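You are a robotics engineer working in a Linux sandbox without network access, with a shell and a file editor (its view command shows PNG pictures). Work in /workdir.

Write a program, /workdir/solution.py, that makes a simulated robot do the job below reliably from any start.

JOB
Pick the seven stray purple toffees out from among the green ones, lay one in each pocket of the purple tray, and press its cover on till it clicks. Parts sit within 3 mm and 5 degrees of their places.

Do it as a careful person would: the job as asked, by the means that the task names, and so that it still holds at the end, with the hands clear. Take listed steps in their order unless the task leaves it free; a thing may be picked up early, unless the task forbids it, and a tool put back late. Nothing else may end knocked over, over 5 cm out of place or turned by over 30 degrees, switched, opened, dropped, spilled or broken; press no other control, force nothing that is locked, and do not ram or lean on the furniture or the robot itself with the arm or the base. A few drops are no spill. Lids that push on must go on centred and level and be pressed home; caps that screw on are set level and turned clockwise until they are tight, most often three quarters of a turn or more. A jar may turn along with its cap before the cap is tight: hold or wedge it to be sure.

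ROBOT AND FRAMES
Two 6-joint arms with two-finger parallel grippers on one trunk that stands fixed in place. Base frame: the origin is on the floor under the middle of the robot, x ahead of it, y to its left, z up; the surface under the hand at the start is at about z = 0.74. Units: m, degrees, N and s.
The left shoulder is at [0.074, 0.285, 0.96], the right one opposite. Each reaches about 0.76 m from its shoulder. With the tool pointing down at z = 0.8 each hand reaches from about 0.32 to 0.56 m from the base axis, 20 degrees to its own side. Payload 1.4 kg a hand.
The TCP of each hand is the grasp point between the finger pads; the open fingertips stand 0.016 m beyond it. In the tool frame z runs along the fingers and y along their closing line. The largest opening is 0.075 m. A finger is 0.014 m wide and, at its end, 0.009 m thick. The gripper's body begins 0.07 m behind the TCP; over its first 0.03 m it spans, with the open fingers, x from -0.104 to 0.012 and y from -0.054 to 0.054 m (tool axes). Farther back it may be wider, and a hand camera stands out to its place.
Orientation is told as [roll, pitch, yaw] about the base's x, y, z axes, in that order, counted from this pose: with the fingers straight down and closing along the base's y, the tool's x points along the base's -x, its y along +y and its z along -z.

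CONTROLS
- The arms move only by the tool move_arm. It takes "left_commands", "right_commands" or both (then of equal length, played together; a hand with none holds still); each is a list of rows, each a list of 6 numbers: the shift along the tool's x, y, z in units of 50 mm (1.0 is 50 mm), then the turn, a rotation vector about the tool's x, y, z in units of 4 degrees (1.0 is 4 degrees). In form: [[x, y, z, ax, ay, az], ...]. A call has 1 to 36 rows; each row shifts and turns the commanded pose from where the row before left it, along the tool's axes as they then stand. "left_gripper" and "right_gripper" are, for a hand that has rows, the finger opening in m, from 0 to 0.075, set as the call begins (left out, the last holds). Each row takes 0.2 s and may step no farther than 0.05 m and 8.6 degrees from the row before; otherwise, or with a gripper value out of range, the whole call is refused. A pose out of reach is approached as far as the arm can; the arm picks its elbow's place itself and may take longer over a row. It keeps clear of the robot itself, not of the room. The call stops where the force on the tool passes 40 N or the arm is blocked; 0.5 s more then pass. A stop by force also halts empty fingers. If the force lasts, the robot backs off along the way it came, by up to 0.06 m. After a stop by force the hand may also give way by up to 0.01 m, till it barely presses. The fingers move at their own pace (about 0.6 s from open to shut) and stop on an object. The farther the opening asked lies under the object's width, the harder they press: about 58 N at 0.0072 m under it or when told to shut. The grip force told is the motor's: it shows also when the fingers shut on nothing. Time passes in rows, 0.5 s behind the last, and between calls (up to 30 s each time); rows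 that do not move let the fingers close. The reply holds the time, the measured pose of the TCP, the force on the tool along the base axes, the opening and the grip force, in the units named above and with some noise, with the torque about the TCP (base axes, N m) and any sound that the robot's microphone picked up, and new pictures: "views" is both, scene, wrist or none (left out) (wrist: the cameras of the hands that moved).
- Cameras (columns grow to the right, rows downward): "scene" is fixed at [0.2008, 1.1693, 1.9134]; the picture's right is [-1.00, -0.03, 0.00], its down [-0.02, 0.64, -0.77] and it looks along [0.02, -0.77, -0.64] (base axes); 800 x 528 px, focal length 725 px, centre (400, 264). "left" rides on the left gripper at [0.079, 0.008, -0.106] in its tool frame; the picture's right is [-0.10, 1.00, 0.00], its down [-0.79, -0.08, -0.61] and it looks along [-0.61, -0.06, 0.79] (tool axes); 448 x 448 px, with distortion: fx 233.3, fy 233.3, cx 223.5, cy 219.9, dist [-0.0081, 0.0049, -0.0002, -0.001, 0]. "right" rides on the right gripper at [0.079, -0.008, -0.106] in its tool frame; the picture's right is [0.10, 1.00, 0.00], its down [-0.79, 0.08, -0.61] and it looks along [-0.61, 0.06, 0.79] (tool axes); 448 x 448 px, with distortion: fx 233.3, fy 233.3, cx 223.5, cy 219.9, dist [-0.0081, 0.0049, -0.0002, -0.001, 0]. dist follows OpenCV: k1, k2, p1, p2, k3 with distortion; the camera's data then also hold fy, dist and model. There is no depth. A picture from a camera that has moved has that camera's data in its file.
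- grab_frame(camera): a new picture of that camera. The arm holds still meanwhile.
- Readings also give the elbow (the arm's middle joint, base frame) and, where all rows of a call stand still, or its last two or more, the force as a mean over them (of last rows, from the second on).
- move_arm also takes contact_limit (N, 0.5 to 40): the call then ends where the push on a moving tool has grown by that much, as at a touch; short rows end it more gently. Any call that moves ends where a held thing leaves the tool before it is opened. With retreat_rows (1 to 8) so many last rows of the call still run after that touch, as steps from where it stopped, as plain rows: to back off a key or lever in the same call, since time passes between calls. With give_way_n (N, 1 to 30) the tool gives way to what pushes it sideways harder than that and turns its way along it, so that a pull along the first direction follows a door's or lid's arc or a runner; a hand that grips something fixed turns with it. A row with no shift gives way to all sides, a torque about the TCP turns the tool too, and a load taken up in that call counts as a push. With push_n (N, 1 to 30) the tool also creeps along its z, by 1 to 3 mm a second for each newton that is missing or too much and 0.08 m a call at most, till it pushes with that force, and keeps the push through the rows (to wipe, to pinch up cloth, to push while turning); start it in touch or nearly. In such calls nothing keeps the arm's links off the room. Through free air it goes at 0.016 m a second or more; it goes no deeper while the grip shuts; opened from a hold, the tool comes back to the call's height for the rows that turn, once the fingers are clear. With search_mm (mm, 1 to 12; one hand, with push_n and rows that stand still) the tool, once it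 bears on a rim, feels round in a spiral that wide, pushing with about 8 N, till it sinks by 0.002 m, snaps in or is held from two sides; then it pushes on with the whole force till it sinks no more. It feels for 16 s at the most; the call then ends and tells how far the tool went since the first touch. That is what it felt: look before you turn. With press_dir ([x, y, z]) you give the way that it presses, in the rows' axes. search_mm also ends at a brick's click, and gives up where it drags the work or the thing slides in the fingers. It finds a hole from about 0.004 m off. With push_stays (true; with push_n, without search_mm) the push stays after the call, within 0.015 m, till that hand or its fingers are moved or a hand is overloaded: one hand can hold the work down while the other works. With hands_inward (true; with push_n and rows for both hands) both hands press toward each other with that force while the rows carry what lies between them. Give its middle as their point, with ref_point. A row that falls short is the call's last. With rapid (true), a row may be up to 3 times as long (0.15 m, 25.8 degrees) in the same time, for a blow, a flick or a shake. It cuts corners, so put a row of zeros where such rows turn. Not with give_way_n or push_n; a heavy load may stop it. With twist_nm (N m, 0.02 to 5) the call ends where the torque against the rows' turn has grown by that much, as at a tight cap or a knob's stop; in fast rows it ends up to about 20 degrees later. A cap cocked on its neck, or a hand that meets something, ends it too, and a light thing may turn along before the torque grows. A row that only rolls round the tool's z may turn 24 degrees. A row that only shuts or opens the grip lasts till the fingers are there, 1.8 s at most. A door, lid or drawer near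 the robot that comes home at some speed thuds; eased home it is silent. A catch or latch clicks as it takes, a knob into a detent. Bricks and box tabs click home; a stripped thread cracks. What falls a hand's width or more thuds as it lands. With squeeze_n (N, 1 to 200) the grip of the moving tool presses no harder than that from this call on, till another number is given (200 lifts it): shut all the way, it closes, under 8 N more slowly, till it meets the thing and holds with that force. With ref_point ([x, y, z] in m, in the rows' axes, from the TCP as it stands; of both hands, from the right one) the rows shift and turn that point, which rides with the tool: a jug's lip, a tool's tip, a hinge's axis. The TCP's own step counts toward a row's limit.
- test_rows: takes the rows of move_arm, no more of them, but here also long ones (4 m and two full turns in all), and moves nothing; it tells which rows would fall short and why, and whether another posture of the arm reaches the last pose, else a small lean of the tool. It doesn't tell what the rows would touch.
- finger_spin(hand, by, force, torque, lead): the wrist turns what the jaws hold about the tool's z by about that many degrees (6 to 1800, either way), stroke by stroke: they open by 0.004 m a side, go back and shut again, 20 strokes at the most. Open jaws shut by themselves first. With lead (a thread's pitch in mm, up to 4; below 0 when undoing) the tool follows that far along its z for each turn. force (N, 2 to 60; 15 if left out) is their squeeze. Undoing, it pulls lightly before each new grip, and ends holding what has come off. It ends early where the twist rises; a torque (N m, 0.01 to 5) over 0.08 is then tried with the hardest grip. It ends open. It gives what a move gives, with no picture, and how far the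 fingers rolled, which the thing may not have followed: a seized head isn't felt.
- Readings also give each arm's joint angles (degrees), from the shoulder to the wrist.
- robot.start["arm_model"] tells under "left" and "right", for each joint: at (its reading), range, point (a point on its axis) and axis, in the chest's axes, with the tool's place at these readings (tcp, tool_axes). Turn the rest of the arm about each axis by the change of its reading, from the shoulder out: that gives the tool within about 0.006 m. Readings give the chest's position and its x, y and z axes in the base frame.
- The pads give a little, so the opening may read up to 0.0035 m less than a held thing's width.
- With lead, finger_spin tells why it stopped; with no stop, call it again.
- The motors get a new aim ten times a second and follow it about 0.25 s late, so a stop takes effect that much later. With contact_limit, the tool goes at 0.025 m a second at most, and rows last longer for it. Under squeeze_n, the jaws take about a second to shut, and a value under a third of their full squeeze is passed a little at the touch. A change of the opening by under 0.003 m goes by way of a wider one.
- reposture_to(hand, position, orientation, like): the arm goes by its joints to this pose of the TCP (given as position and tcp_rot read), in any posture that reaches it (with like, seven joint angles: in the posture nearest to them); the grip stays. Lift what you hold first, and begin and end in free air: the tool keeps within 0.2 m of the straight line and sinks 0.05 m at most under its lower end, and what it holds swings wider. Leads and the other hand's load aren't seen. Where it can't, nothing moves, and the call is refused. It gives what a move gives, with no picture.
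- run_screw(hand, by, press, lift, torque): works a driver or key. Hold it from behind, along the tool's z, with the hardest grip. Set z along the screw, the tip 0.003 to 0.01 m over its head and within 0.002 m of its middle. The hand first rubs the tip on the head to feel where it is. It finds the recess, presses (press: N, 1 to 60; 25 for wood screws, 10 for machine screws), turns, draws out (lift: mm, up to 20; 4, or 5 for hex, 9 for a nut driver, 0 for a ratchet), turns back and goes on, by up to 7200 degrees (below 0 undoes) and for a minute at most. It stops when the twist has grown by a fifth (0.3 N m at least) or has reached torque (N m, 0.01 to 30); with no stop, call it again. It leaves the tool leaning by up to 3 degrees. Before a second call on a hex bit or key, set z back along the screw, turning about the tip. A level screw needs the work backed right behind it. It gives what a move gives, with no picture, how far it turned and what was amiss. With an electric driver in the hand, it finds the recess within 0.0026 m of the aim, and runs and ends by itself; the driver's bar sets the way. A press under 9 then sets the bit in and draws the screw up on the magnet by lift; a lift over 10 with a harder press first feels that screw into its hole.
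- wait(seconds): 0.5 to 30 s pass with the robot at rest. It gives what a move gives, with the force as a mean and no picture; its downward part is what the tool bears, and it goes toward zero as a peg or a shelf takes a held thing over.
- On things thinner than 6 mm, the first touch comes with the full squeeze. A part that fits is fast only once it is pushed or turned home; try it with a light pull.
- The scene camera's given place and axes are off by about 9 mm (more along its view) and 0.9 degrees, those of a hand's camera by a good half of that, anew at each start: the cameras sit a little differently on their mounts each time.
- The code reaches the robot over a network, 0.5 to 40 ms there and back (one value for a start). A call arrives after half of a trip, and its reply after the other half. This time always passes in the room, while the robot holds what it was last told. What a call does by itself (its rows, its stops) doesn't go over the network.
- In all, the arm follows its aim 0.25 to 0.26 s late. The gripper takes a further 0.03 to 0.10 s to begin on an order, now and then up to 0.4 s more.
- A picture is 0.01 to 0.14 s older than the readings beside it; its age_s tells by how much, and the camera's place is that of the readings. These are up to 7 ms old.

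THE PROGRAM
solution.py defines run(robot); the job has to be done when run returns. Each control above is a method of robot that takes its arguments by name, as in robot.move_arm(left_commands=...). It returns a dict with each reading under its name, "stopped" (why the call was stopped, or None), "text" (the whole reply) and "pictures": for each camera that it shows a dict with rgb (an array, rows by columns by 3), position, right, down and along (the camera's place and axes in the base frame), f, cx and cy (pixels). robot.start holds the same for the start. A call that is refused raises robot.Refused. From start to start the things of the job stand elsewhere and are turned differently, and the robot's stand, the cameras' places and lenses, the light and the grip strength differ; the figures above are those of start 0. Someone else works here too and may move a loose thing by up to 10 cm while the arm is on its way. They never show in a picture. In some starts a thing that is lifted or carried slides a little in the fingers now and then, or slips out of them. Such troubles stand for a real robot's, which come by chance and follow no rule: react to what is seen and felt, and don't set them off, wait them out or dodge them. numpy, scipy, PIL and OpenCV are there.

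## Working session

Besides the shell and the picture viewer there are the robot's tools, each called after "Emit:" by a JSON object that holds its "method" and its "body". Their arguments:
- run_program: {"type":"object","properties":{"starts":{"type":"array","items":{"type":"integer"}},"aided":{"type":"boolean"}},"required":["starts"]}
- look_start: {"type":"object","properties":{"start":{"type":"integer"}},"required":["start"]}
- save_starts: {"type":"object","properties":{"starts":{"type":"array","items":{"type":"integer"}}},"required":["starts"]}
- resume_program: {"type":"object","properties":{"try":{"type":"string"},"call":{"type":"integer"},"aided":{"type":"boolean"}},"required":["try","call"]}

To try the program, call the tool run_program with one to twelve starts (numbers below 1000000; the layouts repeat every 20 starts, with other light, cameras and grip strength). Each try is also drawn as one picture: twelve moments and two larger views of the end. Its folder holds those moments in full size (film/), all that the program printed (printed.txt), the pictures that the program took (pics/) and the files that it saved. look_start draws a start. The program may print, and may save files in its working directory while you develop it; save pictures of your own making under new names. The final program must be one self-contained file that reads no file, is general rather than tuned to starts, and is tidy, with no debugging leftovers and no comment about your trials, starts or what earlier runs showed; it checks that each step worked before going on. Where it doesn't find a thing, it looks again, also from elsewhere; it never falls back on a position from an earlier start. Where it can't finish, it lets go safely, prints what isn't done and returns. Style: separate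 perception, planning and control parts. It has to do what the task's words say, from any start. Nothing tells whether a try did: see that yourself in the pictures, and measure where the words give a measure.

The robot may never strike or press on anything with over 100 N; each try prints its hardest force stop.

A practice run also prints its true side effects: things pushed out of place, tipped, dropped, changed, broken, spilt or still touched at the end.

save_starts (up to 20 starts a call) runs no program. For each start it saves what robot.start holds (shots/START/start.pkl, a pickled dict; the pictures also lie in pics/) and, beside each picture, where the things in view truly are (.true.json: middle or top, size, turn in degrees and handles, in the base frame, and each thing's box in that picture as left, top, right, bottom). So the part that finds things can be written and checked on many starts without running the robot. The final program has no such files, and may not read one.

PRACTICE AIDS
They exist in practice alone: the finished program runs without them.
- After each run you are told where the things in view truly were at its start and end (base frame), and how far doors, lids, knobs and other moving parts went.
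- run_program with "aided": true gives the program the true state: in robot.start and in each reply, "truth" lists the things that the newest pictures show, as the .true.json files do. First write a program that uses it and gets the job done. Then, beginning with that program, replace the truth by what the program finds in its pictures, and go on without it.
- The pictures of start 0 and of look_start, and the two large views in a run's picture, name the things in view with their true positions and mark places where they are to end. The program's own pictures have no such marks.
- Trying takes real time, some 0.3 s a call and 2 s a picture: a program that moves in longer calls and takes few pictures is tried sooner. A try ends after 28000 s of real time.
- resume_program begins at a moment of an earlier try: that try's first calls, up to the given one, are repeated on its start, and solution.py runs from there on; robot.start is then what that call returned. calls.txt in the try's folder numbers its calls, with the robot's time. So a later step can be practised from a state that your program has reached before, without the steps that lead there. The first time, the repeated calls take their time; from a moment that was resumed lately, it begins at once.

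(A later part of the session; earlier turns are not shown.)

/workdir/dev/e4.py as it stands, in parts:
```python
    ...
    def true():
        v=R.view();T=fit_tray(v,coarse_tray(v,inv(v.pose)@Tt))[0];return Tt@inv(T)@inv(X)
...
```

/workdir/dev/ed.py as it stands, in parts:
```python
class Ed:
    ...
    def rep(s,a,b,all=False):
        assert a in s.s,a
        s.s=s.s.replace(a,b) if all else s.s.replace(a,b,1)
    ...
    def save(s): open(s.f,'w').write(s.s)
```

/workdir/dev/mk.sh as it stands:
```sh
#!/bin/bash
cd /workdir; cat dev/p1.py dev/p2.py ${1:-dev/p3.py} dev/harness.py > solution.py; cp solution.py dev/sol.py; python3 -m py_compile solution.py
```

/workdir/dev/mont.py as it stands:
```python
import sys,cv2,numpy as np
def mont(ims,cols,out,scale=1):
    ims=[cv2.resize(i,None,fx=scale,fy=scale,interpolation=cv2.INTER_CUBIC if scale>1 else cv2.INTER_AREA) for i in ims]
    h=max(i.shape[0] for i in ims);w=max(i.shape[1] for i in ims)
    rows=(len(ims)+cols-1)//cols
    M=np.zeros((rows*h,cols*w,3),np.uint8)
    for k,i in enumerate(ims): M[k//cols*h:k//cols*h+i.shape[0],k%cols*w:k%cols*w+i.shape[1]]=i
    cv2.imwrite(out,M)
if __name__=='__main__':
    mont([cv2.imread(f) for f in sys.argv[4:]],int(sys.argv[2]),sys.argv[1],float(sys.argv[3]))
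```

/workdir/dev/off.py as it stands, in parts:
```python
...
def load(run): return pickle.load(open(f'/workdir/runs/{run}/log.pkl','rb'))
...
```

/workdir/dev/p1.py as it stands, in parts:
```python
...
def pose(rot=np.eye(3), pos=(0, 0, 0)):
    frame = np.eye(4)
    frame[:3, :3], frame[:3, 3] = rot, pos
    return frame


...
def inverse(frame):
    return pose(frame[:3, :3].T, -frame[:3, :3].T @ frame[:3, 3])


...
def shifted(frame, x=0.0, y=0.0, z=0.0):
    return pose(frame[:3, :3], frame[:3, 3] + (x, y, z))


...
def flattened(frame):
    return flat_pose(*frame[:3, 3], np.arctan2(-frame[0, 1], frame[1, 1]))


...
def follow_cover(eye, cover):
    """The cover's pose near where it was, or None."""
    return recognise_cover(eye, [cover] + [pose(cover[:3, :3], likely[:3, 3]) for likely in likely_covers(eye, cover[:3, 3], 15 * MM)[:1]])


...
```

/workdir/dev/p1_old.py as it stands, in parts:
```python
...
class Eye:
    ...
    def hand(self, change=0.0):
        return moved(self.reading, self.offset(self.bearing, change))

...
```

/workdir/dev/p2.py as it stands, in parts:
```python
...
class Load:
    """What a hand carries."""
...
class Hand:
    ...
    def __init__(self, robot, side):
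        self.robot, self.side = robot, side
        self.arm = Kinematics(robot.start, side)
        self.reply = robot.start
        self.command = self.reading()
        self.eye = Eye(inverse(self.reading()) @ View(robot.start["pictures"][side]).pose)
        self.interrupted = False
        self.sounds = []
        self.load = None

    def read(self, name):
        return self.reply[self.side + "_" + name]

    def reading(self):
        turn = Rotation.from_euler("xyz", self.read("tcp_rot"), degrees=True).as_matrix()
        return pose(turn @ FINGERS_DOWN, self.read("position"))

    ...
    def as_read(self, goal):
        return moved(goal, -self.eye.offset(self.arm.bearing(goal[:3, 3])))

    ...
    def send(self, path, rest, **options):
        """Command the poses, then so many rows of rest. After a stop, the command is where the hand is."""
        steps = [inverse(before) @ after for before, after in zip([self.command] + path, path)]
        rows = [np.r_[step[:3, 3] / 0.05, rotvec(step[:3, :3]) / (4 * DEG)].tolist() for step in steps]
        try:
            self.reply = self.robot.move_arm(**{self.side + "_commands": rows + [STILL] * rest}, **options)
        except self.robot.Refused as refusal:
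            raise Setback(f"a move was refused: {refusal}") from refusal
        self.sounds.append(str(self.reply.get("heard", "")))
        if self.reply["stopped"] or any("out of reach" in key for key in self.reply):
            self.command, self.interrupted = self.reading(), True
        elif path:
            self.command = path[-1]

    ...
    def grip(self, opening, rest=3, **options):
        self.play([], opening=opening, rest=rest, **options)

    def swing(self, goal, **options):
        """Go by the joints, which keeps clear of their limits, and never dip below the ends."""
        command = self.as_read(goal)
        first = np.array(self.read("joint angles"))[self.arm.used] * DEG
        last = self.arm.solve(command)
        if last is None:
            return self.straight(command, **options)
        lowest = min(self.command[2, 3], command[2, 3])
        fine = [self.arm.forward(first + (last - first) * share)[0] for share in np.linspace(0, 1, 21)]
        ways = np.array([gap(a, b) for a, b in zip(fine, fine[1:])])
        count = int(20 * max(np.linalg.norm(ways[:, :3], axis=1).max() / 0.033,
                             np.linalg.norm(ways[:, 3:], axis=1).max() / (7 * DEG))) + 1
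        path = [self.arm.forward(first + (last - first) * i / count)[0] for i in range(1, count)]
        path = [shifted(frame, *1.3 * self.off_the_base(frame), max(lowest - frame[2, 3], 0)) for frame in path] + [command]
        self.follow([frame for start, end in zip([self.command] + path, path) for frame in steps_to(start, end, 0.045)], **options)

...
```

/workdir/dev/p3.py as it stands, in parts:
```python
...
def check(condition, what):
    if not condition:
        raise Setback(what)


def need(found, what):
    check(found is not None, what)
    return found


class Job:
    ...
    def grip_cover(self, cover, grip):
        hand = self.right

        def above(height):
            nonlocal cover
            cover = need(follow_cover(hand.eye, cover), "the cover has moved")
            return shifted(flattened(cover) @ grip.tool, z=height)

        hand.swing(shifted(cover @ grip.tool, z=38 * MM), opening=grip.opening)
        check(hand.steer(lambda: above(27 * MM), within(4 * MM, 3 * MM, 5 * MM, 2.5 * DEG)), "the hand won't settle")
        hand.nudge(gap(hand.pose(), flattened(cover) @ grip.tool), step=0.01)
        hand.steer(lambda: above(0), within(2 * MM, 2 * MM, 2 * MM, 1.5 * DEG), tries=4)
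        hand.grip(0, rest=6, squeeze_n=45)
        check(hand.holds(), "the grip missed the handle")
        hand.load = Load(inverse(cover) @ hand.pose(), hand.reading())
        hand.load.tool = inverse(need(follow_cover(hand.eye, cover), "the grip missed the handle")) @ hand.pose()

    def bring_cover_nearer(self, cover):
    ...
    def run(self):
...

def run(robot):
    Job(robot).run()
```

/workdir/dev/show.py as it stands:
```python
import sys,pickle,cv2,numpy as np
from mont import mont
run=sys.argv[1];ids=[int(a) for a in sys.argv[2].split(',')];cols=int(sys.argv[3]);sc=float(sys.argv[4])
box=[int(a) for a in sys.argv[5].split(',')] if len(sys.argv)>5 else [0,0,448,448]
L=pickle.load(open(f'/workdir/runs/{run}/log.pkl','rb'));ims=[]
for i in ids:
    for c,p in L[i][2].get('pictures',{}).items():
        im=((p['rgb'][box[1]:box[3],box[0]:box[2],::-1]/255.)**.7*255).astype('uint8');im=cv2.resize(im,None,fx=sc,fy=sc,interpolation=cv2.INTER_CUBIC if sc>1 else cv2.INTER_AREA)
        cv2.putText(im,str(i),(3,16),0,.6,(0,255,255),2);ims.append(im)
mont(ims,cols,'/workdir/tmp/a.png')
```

```bash
cd /workdir; sed -n 33,47p runs/025_start3/trace.txt | cut -c1-260; ls runs/025_start3 runs/025_start3/film | head -40; cd dev; python3 show.py 025_start3 47,50,52 3 1
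```

```text
   # cover [ 510.21 -360.88  733.48] [ 0.23 -0.43] 125.92 0.58
28 46.6 persist>shove>rise r [0.5049, -0.3609, 0.7901] [6.5, -16.9, 33.7] F[1.7, -1.0, -2.2] w0.0156 g35.9  
31 49.2 persist>shove>set_down>go r [0.5587, -0.309, 0.7918] [9.9, -11.1, 32.8] F[-14.3, -0.3, -1.7] w0.0156 g36.4  
35 52.5 persist>shove>set_down>nudge r [0.5771, -0.3066, 0.794] [6.6, -14.5, 34.3] F[-14.2, -0.5, 1.1] w0.0156 g36.1  
37 54.5 persist>shove>set_down>release>grip r [0.588, -0.3019, 0.7942] [5.3, -16.9, 35.5] F[-3.2, 0.7, 0.6] w0.0225 g1.1  
39 56.6 persist>shove>set_down>release>rise r [0.5928, -0.2997, 0.8385] [4.9, -17.5, 36.0] F[4.8, -0.7, -0.7] w0.0223 g0.0  [('right hand out of reach, approached as far as the arm can', "row 4 (row 4: the arm can't take that pose from this posture; short by 0
45 62.1 persist>take_cover>locate_cover>search_cover>look_at>swing r [0.5065, -0.3032, 0.9044] [3.2, -8.1, 0.5] F[-10.1, -0.3, -2.1] w0.0041 g0.2  
46 62.8 persist>take_cover>locate_cover>search_cover>look_at>swing r [0.5052, -0.3031, 0.9051] [3.2, -7.8, 0.5] F[-9.1, 1.1, -1.2] w0.0041 g0.0  
47 63.6 persist>take_cover>locate_cover>search_cover>look_at>swing r [0.5051, -0.303, 0.9049] [3.2, -7.8, 0.5] F[-8.9, 0.9, -2.5] w0.0041 g0.1  
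   # cover [ 600.24 -310.41  754.84] [ 0.89 -3.35] 126.46 0.79
   # cover relay [-60.56 -28.86   0.     0.     0.    25.  ] 0.04 36.0
49 79.4 persist>take_cover>bring_cover_nearer>grip_cover>swing r [0.603, -0.3117, 0.8611] [4.8, -35.3, 34.5] F[-2.1, -0.1, 0.8] w0.0359 g0.1  
50 80.1 persist>take_cover>bring_cover_nearer>grip_cover>swing r [0.603, -0.3117, 0.8611] [4.8, -35.3, 34.5] F[-0.9, 0.7, -0.3] w0.0359 g0.0  
   # cover [0. 0. 0.] [0. 0.] 0 0.37
52 84.5 persist>take_cover>locate_cover>search_cover>look_at>swing r [0.5047, -0.3032, 0.899] [3.1, -6.4, 0.4] F[0.1, -0.2, -0.8] w0.0038 g0.1  
runs/025_start3:
calls.txt
film.png
log.pkl
printed.txt
solution.py
trace.txtls: cannot access 'runs/025_start3/film': No such file or directory
```

View /workdir/tmp/a.png

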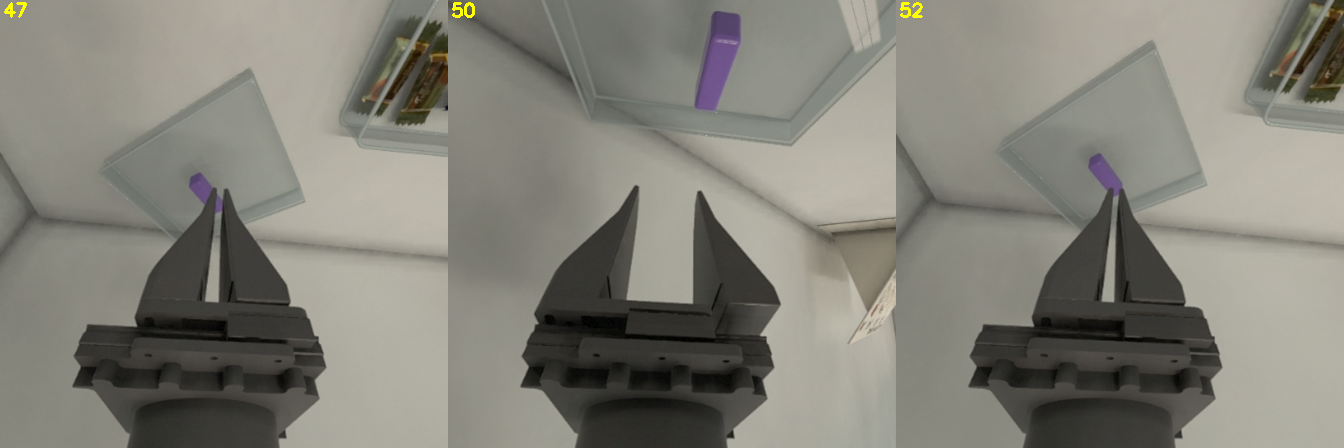

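```bash
cd /workdir; ls shots | head -30; ls shots/3 shots/3/pics; python3 - <<'E'
import json
for s in (3,7,12):
    d=json.load(open(f'shots/{s}/pics/000_scene.true.json'))
    print(s)
    for t in (d if isinstance(d,list) else d.get('things',d)):
        if 'toffee' not in str(t.get('name','')): print('  ',{k:v for k,v in t.items() if k!='box'})
E
```

```text
0
1
10
11
12
13
14
15
16
17
18
19
2
3
4
5
6
7
8
9
shots/3:
pics
start.pkl

shots/3/pics:
000_left.json
000_left.png
000_left.true.json
000_right.json
000_right.png
000_right.true.json
000_scene.json
000_scene.png
000_scene.true.json
3
   {'name': 'tasting tray', 'centre': [0.241, -0.348, 0.747], 'size': [0.202, 0.17, 0.014], 'yaw': -88.0, 'tilt': 0, 'foot_top_z': [0.74, 0.754]}
   {'name': 'tray cover', 'centre': [0.511, -0.36, 0.765], 'size': [0.196, 0.164, 0.05], 'yaw': 128.0, 'tilt': 0, 'foot_top_z': [0.74, 0.79]}
   {'name': 'low sweet bin', 'centre': [0.344, -0.024, 0.765], 'size': [0.32, 0.27, 0.05], 'yaw': -87.0, 'tilt': 0, 'foot_top_z': [0.74, 0.79]}
7
   {'name': 'tasting tray', 'centre': [0.335, -0.53, 0.747], 'size': [0.202, 0.17, 0.014], 'yaw': -64.0, 'tilt': 0, 'foot_top_z': [0.74, 0.754]}
   {'name': 'tray cover', 'centre': [0.602, -0.401, 0.765], 'size': [0.196, 0.164, 0.05], 'yaw': -100.0, 'tilt': 0, 'foot_top_z': [0.74, 0.79]}
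   {'name': 'stand post', 'centre': [0.343, 0.055, 0.795], 'size': [0.02, 0.02, 0.1], 'yaw': -90.0, 'tilt': 0, 'foot_top_z': [0.745, 0.845]}
   {'name': 'stand post', 'centre': [0.343, 0.125, 0.795], 'size': [0.02, 0.02, 0.1], 'yaw': -90.0, 'tilt': 0, 'foot_top_z': [0.745, 0.845]}
12
   {'name': 'tasting tray', 'centre': [0.283, -0.283, 0.747], 'size': [0.202, 0.17, 0.014], 'yaw': -97.0, 'tilt': 0, 'foot_top_z': [0.74, 0.754]}
   {'name': 'tray cover', 'centre': [0.576, -0.266, 0.765], 'size': [0.196, 0.164, 0.05], 'yaw': 177.0, 'tilt': 0, 'foot_top_z': [0.74, 0.79]}
   {'name': 'low sweet bin', 'centre': [0.319, 0.064, 0.765], 'size': [0.32, 0.27, 0.05], 'yaw': -92.0, 'tilt': 0, 'foot_top_z': [0.74, 0.79]}
```

View /workdir/runs/025_start3/film.png

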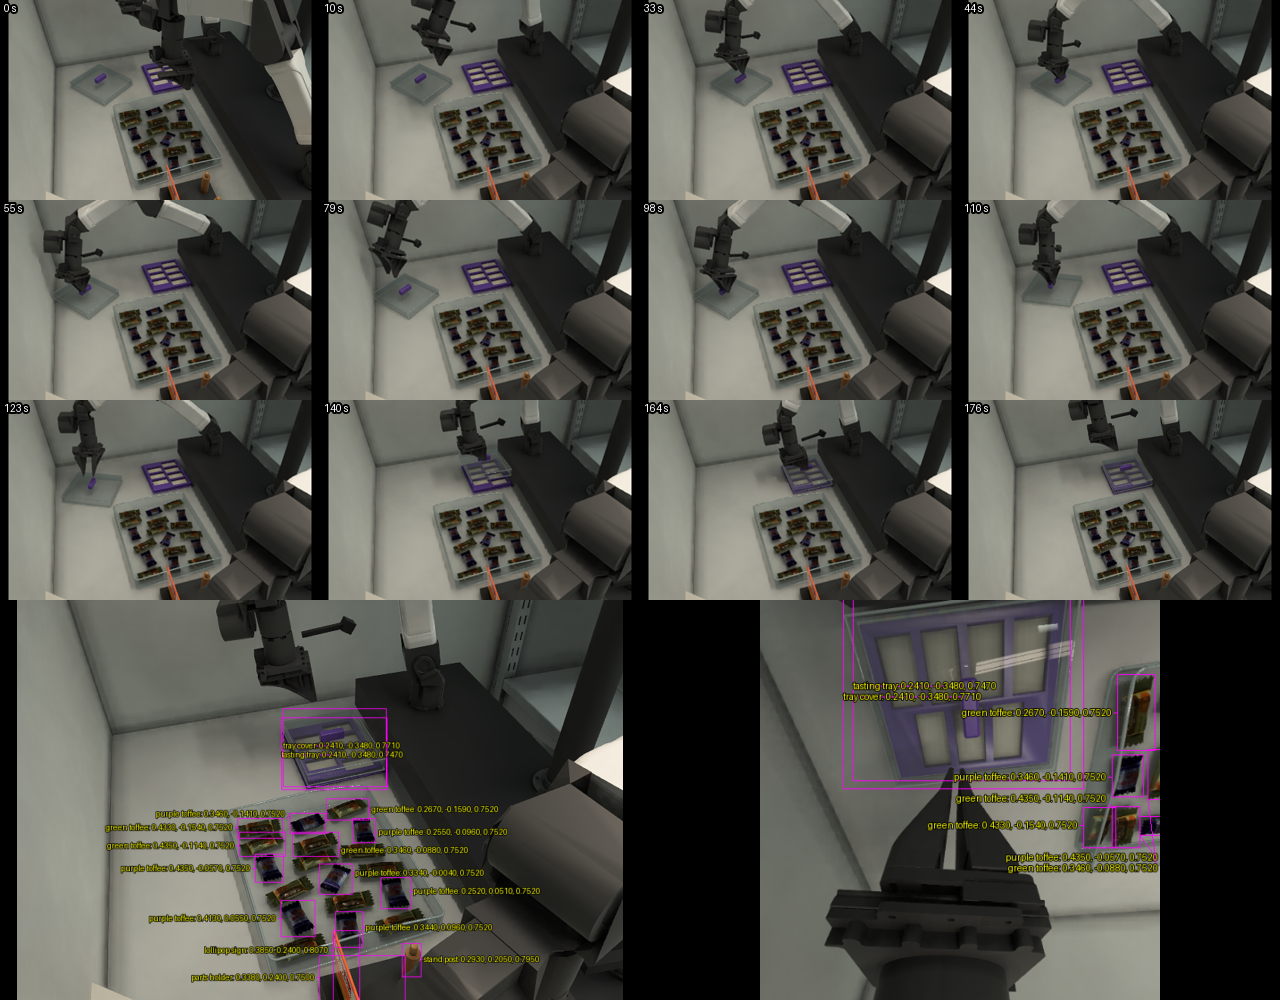

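```bash
cd /workdir; cat > tmp/a.py <<'E'
import pickle,sys
L=pickle.load(open(f'runs/{sys.argv[1]}/log.pkl','rb'))
import numpy as np
for i in range(int(sys.argv[2]),int(sys.argv[3])):
    n,k,r,who=L[i]
    rows=np.array(k.get('right_commands',[[0]*6]))
    print(i,r['time'],who.split('>')[-2:],len(rows),r['right_position'],r['right_tcp_rot'],r['right_force'],r['right_ft_torque'],r['stopped'],[ (r[a]) for a in r if 'reach' in a or 'short' in a], r['right_joint angles'])
E
python3 tmp/a.py 025_start3 36 53;  python3 tmp/a.py 025_start12 75 82; grep -h "search_cover>look_at>swing" runs/02[0-3]*/trace.txt | awk '{print $5,$6,$7,$8,$9,$10,$11,$12,$13}' | sed 's/F\[/ /' | awk '{gsub(/[\[\],]/,""); if ($7<-3.5) print}' | head -20;  grep -h "locate_cover>look_at>swing" runs/02[0-3]*/trace.txt | awk '{print $5,$6,$7,$8,$9,$10,$11,$12,$13}' | sed 's/F\[/ /' | awk '{gsub(/[\[\],]/,""); n++; if ($7<-3.5) print} END{print n}' | head -20
```

```text
36 53.2 ['set_down', 'nudge'] 1 [0.5772, -0.3066, 0.7941] [6.6, -14.5, 34.3] [-6.9, -1.0, 2.2] [-0.12, -0.33, -0.22] None [] [-2.3, 69.6, 0.0, 37.2, 65.4, 76.1, -36.5]
37 54.5 ['release', 'grip'] 3 [0.588, -0.3019, 0.7942] [5.3, -16.9, 35.5] [-3.2, 0.7, 0.6] [-0.06, 0.15, -0.08] None [] [-1.9, 69.4, 0.0, 37.7, 62.6, 75.5, -36.9]
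38 55.3 ['release', 'grip'] 1 [0.5881, -0.3018, 0.7942] [5.3, -16.9, 35.5] [-3.5, 0.1, 0.7] [-0.04, 0.15, -0.06] None [] [-1.9, 69.4, 0.0, 37.6, 62.6, 75.5, -36.9]
39 56.6 ['release', 'rise'] 4 [0.5928, -0.2997, 0.8385] [4.9, -17.5, 36.0] [4.8, -0.7, -0.7] [-0.01, 0.07, 0.01] None ["row 4 (row 4: the arm can't take that pose from this posture; short by 0.008 m and 0.0 degrees)"] [-1.7, 73.4, 0.0, 19.6, 76.0, 75.4, -37.1]
40 57.3 ['release', 'rise'] 1 [0.5951, -0.2998, 0.8377] [4.6, -17.9, 36.1] [5.6, -0.5, -0.8] [-0.02, 0.12, -0.06] None [] [-1.7, 73.6, 0.0, 19.5, 75.5, 75.4, -37.1]
41 58.1 ['release', 'rise'] 1 [0.5943, -0.2997, 0.8369] [4.8, -17.8, 36.1] [5.4, 0.2, -1.1] [0.01, 0.11, -0.01] None [] [-1.7, 73.6, 0.0, 19.7, 75.4, 75.4, -37.1]
42 58.8 ['release', 'rise'] 1 [0.593, -0.2999, 0.8351] [5.0, -17.4, 36.0] [5.6, -0.2, -0.4] [-0.01, 0.09, -0.05] None [] [-1.7, 73.5, 0.0, 20.1, 75.5, 75.4, -37.1]
43 59.5 ['release', 'rise'] 1 [0.5929, -0.2998, 0.8351] [5.0, -17.4, 36.0] [5.7, -0.7, -1.0] [0.0, 0.09, -0.02] None [] [-1.7, 73.5, 0.0, 20.1, 75.5, 75.4, -37.1]
44 61.4 ['look_at', 'swing'] 6 [0.5126, -0.3028, 0.9042] [3.1, -9.1, 0.6] [4.6, 0.2, 0.5] [0.0, -0.04, 0.08] None [] [-1.4, 44.9, 0.0, 58.6, 67.5, 86.6, -1.9]
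45 62.1 ['look_at', 'swing'] 1 [0.5065, -0.3032, 0.9044] [3.2, -8.1, 0.5] [-10.1, -0.3, -2.1] [0.03, -0.11, 0.04] None [] [-1.5, 44.2, 0.0, 59.8, 68.0, 86.5, -2.0]
46 62.8 ['look_at', 'swing'] 1 [0.5052, -0.3031, 0.9051] [3.2, -7.8, 0.5] [-9.1, 1.1, -1.2] [-0.01, -0.12, 0.02] None [] [-1.5, 44.2, 0.0, 59.7, 68.4, 86.5, -2.0]
47 63.6 ['look_at', 'swing'] 1 [0.5051, -0.303, 0.9049] [3.2, -7.8, 0.5] [-8.9, 0.9, -2.5] [0.03, -0.12, 0.01] None [] [-1.5, 44.2, 0.0, 59.7, 68.4, 86.5, -2.0]
48 78.6 ['grip_cover', 'swing'] 8 [0.6027, -0.31, 0.8608] [4.8, -35.3, 34.7] [-7.8, 1.5, -0.5] [0.04, -0.05, -0.02] None [] [-6.3, 50.6, 0.0, 62.1, 42.3, 63.9, -36.6]
49 79.4 ['grip_cover', 'swing'] 1 [0.603, -0.3117, 0.8611] [4.8, -35.3, 34.5] [-2.1, -0.1, 0.8] [0.02, 0.01, -0.03] None [] [-6.5, 50.5, 0.0, 62.1, 42.2, 63.9, -36.6]
50 80.1 ['grip_cover', 'swing'] 1 [0.603, -0.3117, 0.8611] [4.8, -35.3, 34.5] [-0.9, 0.7, -0.3] [-0.02, 0.04, 0.02] None [] [-6.5, 50.5, 0.0, 62.1, 42.2, 63.9, -36.6]
51 83.7 ['look_at', 'swing'] 8 [0.5047, -0.3032, 0.899] [3.1, -6.4, 0.4] [1.0, -1.2, -0.1] [0.05, 0.01, 0.04] None [] [-1.5, 46.0, 0.0, 58.0, 69.7, 86.7, -1.9]
52 84.5 ['look_at', 'swing'] 1 [0.5047, -0.3032, 0.899] [3.1, -6.4, 0.4] [0.1, -0.2, -0.8] [0.04, 0.0, 0.01] None [] [-1.5, 46.0, 0.0, 58.0, 69.7, 86.7, -1.9]
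75 103.5 ['release', 'rise'] 3 [0.5739, -0.2691, 0.8423] [0.3, -27.6, -27.4] [1.1, 0.0, -2.0] [0.03, -0.01, 0.04] None [] [5.7, 45.7, 0.0, 73.4, 37.1, 104.4, 29.9]
76 104.2 ['release', 'rise'] 1 [0.5738, -0.2691, 0.842] [0.3, -27.6, -27.4] [-0.6, 0.0, -0.3] [0.02, -0.02, 0.04] None [] [5.7, 45.7, 0.0, 73.4, 37.0, 104.4, 29.9]
77 105.8 ['look_at', 'swing'] 5 [0.5105, -0.3039, 0.8843] [-1.0, -11.2, -0.3] [7.9, 0.2, 0.6] [-0.05, 0.06, -0.05] None [] [-0.1, 41.9, 0.0, 68.3, 58.6, 91.0, 0.2]
78 107.0 ['look_at', 'swing'] 1 [0.51, -0.3029, 0.8851] [-0.8, -11.2, -0.4] [-6.4, -0.2, -1.5] [-0.04, -0.07, -0.01] None [] [-0.1, 41.8, 0.0, 68.3, 58.8, 90.9, 0.3]
79 107.8 ['look_at', 'swing'] 1 [0.5097, -0.3036, 0.8856] [-0.9, -11.2, -0.4] [0.6, 0.4, 0.0] [-0.03, 0.0, -0.01] None [] [-0.1, 41.7, 0.0, 68.2, 58.9, 91.0, 0.3]
80 108.5 ['look_at', 'swing'] 1 [0.5097, -0.3036, 0.8856] [-0.9, -11.2, -0.4] [-0.2, 0.5, -0.2] [0.0, -0.05, -0.02] None [] [-0.1, 41.7, 0.0, 68.2, 58.9, 91.0, 0.3]
81 113.0 ['grip_cover', 'swing'] 17 [0.5876, -0.2769, 0.8237] [2.1, 8.0, -116.9] [-4.3, 0.8, 0.1] [-0.02, -0.03, 0.05] None [] [-3.9, 56.2, 0.0, 59.2, 59.5, 83.5, 113.5]
0.5139 -0.3026 0.896 -1.6 -3.7 -0.1  -5.7 1.5 -2.3
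0.514 -0.3026 0.8961 -1.6 -3.7 -0.1  -6.9 0.2 -2.1
0.5153 -0.3007 0.898 -1.7 -4.3 0.3  -7.5 -0.1 -2.7
0.5154 -0.3007 0.8981 -1.7 -4.3 0.3  -6.4 -0.1 -2.8
86
```

```bash
cd /workdir; for s in 10 15 18; do echo == $s; grep -n -B4 "cover \[0. 0. 0.\]" runs/025_start$s/trace.txt | cut -c1-170; done; echo; grep -n -A45 "persist>take_cover>rise" runs/025_start8/trace.txt | cut -c1-190 | head -90
```

```text
== 10
22-21 37.0 persist>shove>grip_cover>steer>nudge r [0.5215, -0.2738, 0.816] [-3.5, -43.8, -79.3] F[0.6, 0.2, 0.5] w0.0358 g0.0  
23-   # cover [ 522.91 -280.34  737.42] [-1.18  2.13] 8.78 0.5
24-   # steer [ 0.35  0.33 -0.33 -0.03 -0.03  0.54]
25-23 39.8 persist>shove>grip_cover>nudge r [0.5224, -0.2735, 0.7903] [-3.0, -44.0, -79.4] F[-0.2, 0.3, 1.2] w0.0358 g0.1  
26:   # cover [0. 0. 0.] [0. 0.] 0 0.37
--
34-32 54.5 persist>shove>grip_cover>steer>nudge r [0.5215, -0.2739, 0.8156] [-3.5, -43.7, -78.9] F[-0.3, 0.2, 0.5] w0.0362 g0.0  
35-   # cover [ 523.23 -280.48  737.34] [-1.14  2.06] 8.79 0.5
36-   # steer [ 0.66  0.28 -0.01 -0.11 -0.05  0.14]
37-34 57.3 persist>shove>grip_cover>nudge r [0.5219, -0.2732, 0.7895] [-3.4, -43.9, -79.0] F[0.5, -0.4, 0.6] w0.0362 g0.0  
38:   # cover [0. 0. 0.] [0. 0.] 0 0.37
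== 15
36-30 46.8 persist>shove>grip_cover>steer>nudge r [0.5444, -0.2593, 0.7877] [-1.1, -36.1, -56.5] F[-2.7, -1.2, 4.3] w0.0364 g0.3  
37-   # cover [ 548.61 -260.21  734.83] [-2.68  3.18] 33.69 0.42
38-   # steer [ 0.94  3.98 -1.98  0.95 -0.33  0.87]
39-32 49.1 persist>shove>grip_cover>steer>nudge r [0.5444, -0.2585, 0.7874] [-1.3, -36.4, -55.7] F[-1.6, 0.3, 5.6] w0.036 g1.0  
40:   # cover [0. 0. 0.] [0. 0.] 0 0.37
--
66-53 77.7 persist>shove>grip_cover>steer>nudge r [0.5453, -0.258, 0.7879] [-0.6, -36.1, -57.0] F[-0.5, -1.3, 3.5] w0.0362 g0.0  
67-   # cover [ 548.2  -259.21  734.98] [-2.61  2.92] 32.99 0.44
68-   # steer [-0.31  3.71 -2.02  0.72  0.    0.38]
69-55 81.9 persist>shove>grip_cover>grip r [0.5472, -0.2557, 0.7878] [0.0, -36.3, -57.3] F[1.3, 1.3, 4.5] w0.0164 g42.2  
70:   # cover [0. 0. 0.] [0. 0.] 0 0.37
== 18
18-17 28.5 persist>shove>locate_cover>search_cover>look_at>swing r [0.509, -0.2988, 0.8956] [3.3, -9.7, -0.6] F[0.0, 0.5, -0.8] w0.0036 g0.0  
19-   # cover [ 503.93 -261.7   732.09] [-0.77 -0.73] 171.47 0.79
20-19 30.8 persist>shove>grip_cover>swing r [0.4985, -0.2618, 0.8199] [3.9, -18.4, -9.5] F[2.0, 1.0, -0.5] w0.0721 g0.0  
21-20 31.6 persist>shove>grip_cover>swing r [0.4985, -0.2618, 0.8199] [3.9, -18.4, -9.5] F[2.2, 0.1, 0.1] w0.0721 g0.0  
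22:   # cover [0. 0. 0.] [0. 0.] 0 0.37

49:49 74.8 persist>take_cover>rise r [0.5686, -0.2874, 0.8305] [3.3, 6.3, 118.9] F[0.1, 0.0, -1.9] w0.0155 g43.9  
50:50 75.5 persist>take_cover>rise r [0.5686, -0.2873, 0.8306] [3.3, 6.3, 118.9] F[-0.2, 0.8, -2.6] w0.0155 g44.1  
51-   # cover held 0.59 [ 0.57 -0.27  0.86 -1.07 -0.61  0.1 ] 0.67
52-52 80.7 persist>press_cover_on>swing r [0.2577, -0.3016, 0.8491] [-0.6, 7.6, 11.0] F[2.7, -0.2, -0.9] w0.0155 g43.6  
53-53 81.5 persist>press_cover_on>swing r [0.2577, -0.3016, 0.8491] [-0.6, 7.6, 11.0] F[2.5, 0.0, -0.4] w0.0155 g43.8  
54-   # cover held 0.5 [ 0.38 -0.12 -0.9  -0.29 -0.2  -0.2 ] 0.6
55-   # level match_tray 1 [ 246.94 -301.77  740.  ] -79.34 208 370 [ 0.38 -2.49 -3.55] True
56-55 85.5 persist>press_cover_on>go r [0.2565, -0.3005, 0.8215] [-0.9, 7.7, 10.5] F[0.9, -1.4, -1.2] w0.0155 g43.5  
57-   # cover held 0.49 [ 0.3  -0.38 -0.36 -0.03 -0.15 -0.46] 0.59
58-   # level match_tray 1 [ 246.93 -301.55  740.  ] -79.1 155 370 [ 0.47 -2.56 -3.33] True
59-   # steer [ -8.32  -1.1  -10.05  -0.27   2.43   0.45]
60-57 89.5 persist>press_cover_on>steer>nudge r [0.2442, -0.3012, 0.8093] [-0.4, 11.1, 11.2] F[0.1, -0.3, -2.3] w0.0155 g43.5  
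61-   # cover held 0.51 [ 0.12  0.02 -0.34 -0.22  0.06 -0.3 ] 0.54
62-   # level match_tray 1 [ 247.25 -301.9   740.  ] -79.18 139 370 [ 0.41 -2.71 -3.88] True
63-   # steer [ 4.29 -0.75  2.7  -0.01 -0.84 -0.26]
64-59 93.2 persist>press_cover_on>steer>nudge r [0.2436, -0.3018, 0.8104] [-0.3, 11.4, 11.1] F[0.1, 0.2, -2.6] w0.0155 g43.6  
65-   # cover held 0.5 [ 0.24  0.29 -0.12  0.19 -0.14 -0.36] 0.52
66-   # level match_tray 1 [ 247.36 -302.43  740.  ] -79.44 141 370 [ 0.34 -2.72 -3.92] True
67-   # steer [ 5.   -0.69  1.64  0.02 -1.15 -0.4 ]
68-61 95.4 persist>press_cover_on>steer>nudge r [0.249, -0.3035, 0.8129] [-0.6, 10.4, 10.8] F[0.3, 0.1, -1.7] w0.0155 g44.0  
69-   # cover held 0.52 [ 0.25  0.21 -0.19  0.1  -0.1  -0.32] 0.54
70-   # level match_tray 1 [ 247.24 -302.4   740.  ] -79.5 142 370 [ 0.54 -2.53 -3.82] True
71-   # steer [-0.52  1.04 -0.97 -0.07 -0.3  -0.21]
72-63 97.5 persist>press_cover_on>steer>nudge r [0.25, -0.3024, 0.8126] [-0.8, 10.1, 10.4] F[1.6, 0.4, -2.4] w0.0155 g43.6  
73-   # cover held 0.52 [ 0.19  0.14 -0.13 -0.15 -0.01 -0.36] 0.57
74-   # level match_tray 1 [ 247.26 -301.59  740.  ] -79.3 149 370 [ 0.52 -2.44 -3.83] True
75-   # steer [-1.5   0.76 -0.65  0.06 -0.07  0.37]
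76-   # cover held 0.52 [ 0.19  0.14 -0.13 -0.15 -0.01 -0.36] 0.57
77-   # level match_tray 1 [ 247.23 -301.58  740.  ] -79.29 150 370 [ 0.52 -2.41 -3.83] True
78-   # steer [-1.53  0.76 -5.65  0.06 -0.09  0.37]
79-65 100.1 persist>press_cover_on>steer>nudge r [0.2492, -0.3025, 0.8086] [-0.8, 9.7, 10.5] F[-0.4, 0.4, -1.3] w0.0155 g42.9  
80-   # cover held 0.54 [ 0.23  0.21 -0.2   0.05 -0.08 -0.27] 0.58
81-   # level match_tray 1 [ 247.14 -301.68  740.  ] -79.21 134 370 [ 0.5  -2.53 -3.47] True
82-   # steer [-0.81  0.77 -2.02  0.01  0.42  0.35]
83-67 102.1 persist>press_cover_on>steer>nudge r [0.2489, -0.3025, 0.8068] [-0.8, 9.6, 10.8] F[-0.7, -0.3, -0.8] w0.0155 g43.7  
84-   # cover held 0.52 [ 0.21  0.13 -0.21 -0.15 -0.01 -0.3 ] 0.58
85-   # level match_tray 1 [ 247.42 -301.46  740.  ] -79.18 137 370 [ 0.58 -2.51 -3.41] True
86-   # steer [-0.23  0.99 -0.27 -0.07  0.5   0.08]
87-   # cover held 0.52 [ 0.21  0.13 -0.21 -0.15 -0.01 -0.3 ] 0.58
88-   # level match_tray 1 [ 247.4  -301.43  740.  ] -79.19 137 370 [ 0.59 -2.5  -3.42] True
89-   # steer [-0.26  1.02 -0.27 -0.09  0.5   0.07]
90-69 105.1 persist>press_cover_on>nudge r [0.2477, -0.3018, 0.8029] [-0.6, 10.3, 11.0] F[-1.4, -1.7, 5.8] w0.0155 g43.0  
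91-   # cover held 0.4 [-0.08  0.55 -0.4   0.62  0.38  0.03] 0.56
92-   # level match_tray 1 [ 247.83 -301.43  740.  ] -79.17 130 370 [ 0.7  -2.64 -3.33] True
93-   # off [-0.09 -1.07  7.33 -0.39 -1.08  8.99 -0.1  -0.69  5.11 -0.4  -0.7   6.77]
94-71 107.2 persist>press_cover_on>nudge r [0.2473, -0.3018, 0.8003] [-0.6, 10.6, 10.9] F[-1.0, -1.6, 5.0] w0.0155 g43.7  
95-   # cover held 0.28 [-0.02  1.41 -0.    2.2   0.    0.15] 0.58
```

```bash
cd /workdir/dev; cat ed.py; cp p1.py p1_v7.py; cp p2.py p2_v7.py; cp p3.py p3_v7.py; cat > e_sync.py <<'E'
from ed import Ed
e=Ed('p2.py')
e.rep('''        self.interrupted = False
        self.sounds = []''','''        self.interrupted = False    # the last move was cut short
        self.adrift = False         # after such a move, the command is only roughly known
        self.sounds = []''')
e.rep('''            self.command, self.interrupted = self.reading(), True
''','''            self.command, self.interrupted, self.adrift = self.reading(), True, True
''')
e.rep('''        """Go by the joints, which keeps clear of their limits, and never dip below the ends."""
        command = self.as_read(goal)
''','''        """From free air, go by the joints, which keeps clear of their limits, and never dip below the ends."""
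        if self.adrift:
            self.command, self.adrift = self.reading(), False
        command = self.as_read(goal)
''')
e.save()
e=Ed('p3.py')
e.rep('''        def above(height):
            nonlocal cover
            cover = need(follow_cover(hand.eye, cover), "the cover has moved")
            return shifted(flattened(cover) @ grip.tool, z=height)
''','''        def above(height):
            """With the fingers down at the handle, too little of the cover may show to follow it."""
            nonlocal cover
            found = follow_cover(hand.eye, cover)
            check(found is not None or height == 0, "the cover has moved")
            cover = cover if found is None else found
            return shifted(flattened(cover) @ grip.tool, z=height)
''')
e.rep('''        hand.load = Load(inverse(cover) @ hand.pose(), hand.reading())
        hand.load.tool = inverse(need(follow_cover(hand.eye, cover), "the grip missed the handle")) @ hand.pose()
''','''        above(0)
        hand.load = Load(inverse(cover) @ hand.pose(), hand.reading())
''')
e.save()
E
python3 e_sync.py
cat > mkexp.py <<'E'
p3=open('/workdir/dev/p3.py').read()
base=p3[:p3.index('def run(robot):\n    Job')]
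for n in ('e30','e31'):
    s=open(f'/workdir/dev/{n}.py').read()
    open(f'/workdir/dev/{n}.py','w').write(base+s[s.index('def run(robot):\n    job'):])
E
python3 mkexp.py; ./mk.sh dev/e31.py; tail -5 e31.py; df -h /workdir | tail -1
```

```text
class Ed:
    def __init__(s,f): s.f='/workdir/dev/'+f; s.s=open(s.f).read()
    def rep(s,a,b,all=False):
        assert a in s.s,a
        s.s=s.s.replace(a,b) if all else s.s.replace(a,b,1)
    def between(s,a,b,new):
        i=s.s.index(a);j=s.s.index(b,i) if b else len(s.s)
        s.s=s.s[:i]+new+s.s[j:]
    def before(s,a,new): s.rep(a,new+a)
    def save(s): open(s.f,'w').write(s.s)
        hand.grip(0.03)
        hand.grip(0)
        job.recover()
    print(job.persist(drop, 2))
    print(job.persist(job.close_tray, 4))
/dev/vda        252G  2.3G   79G   3% /
```

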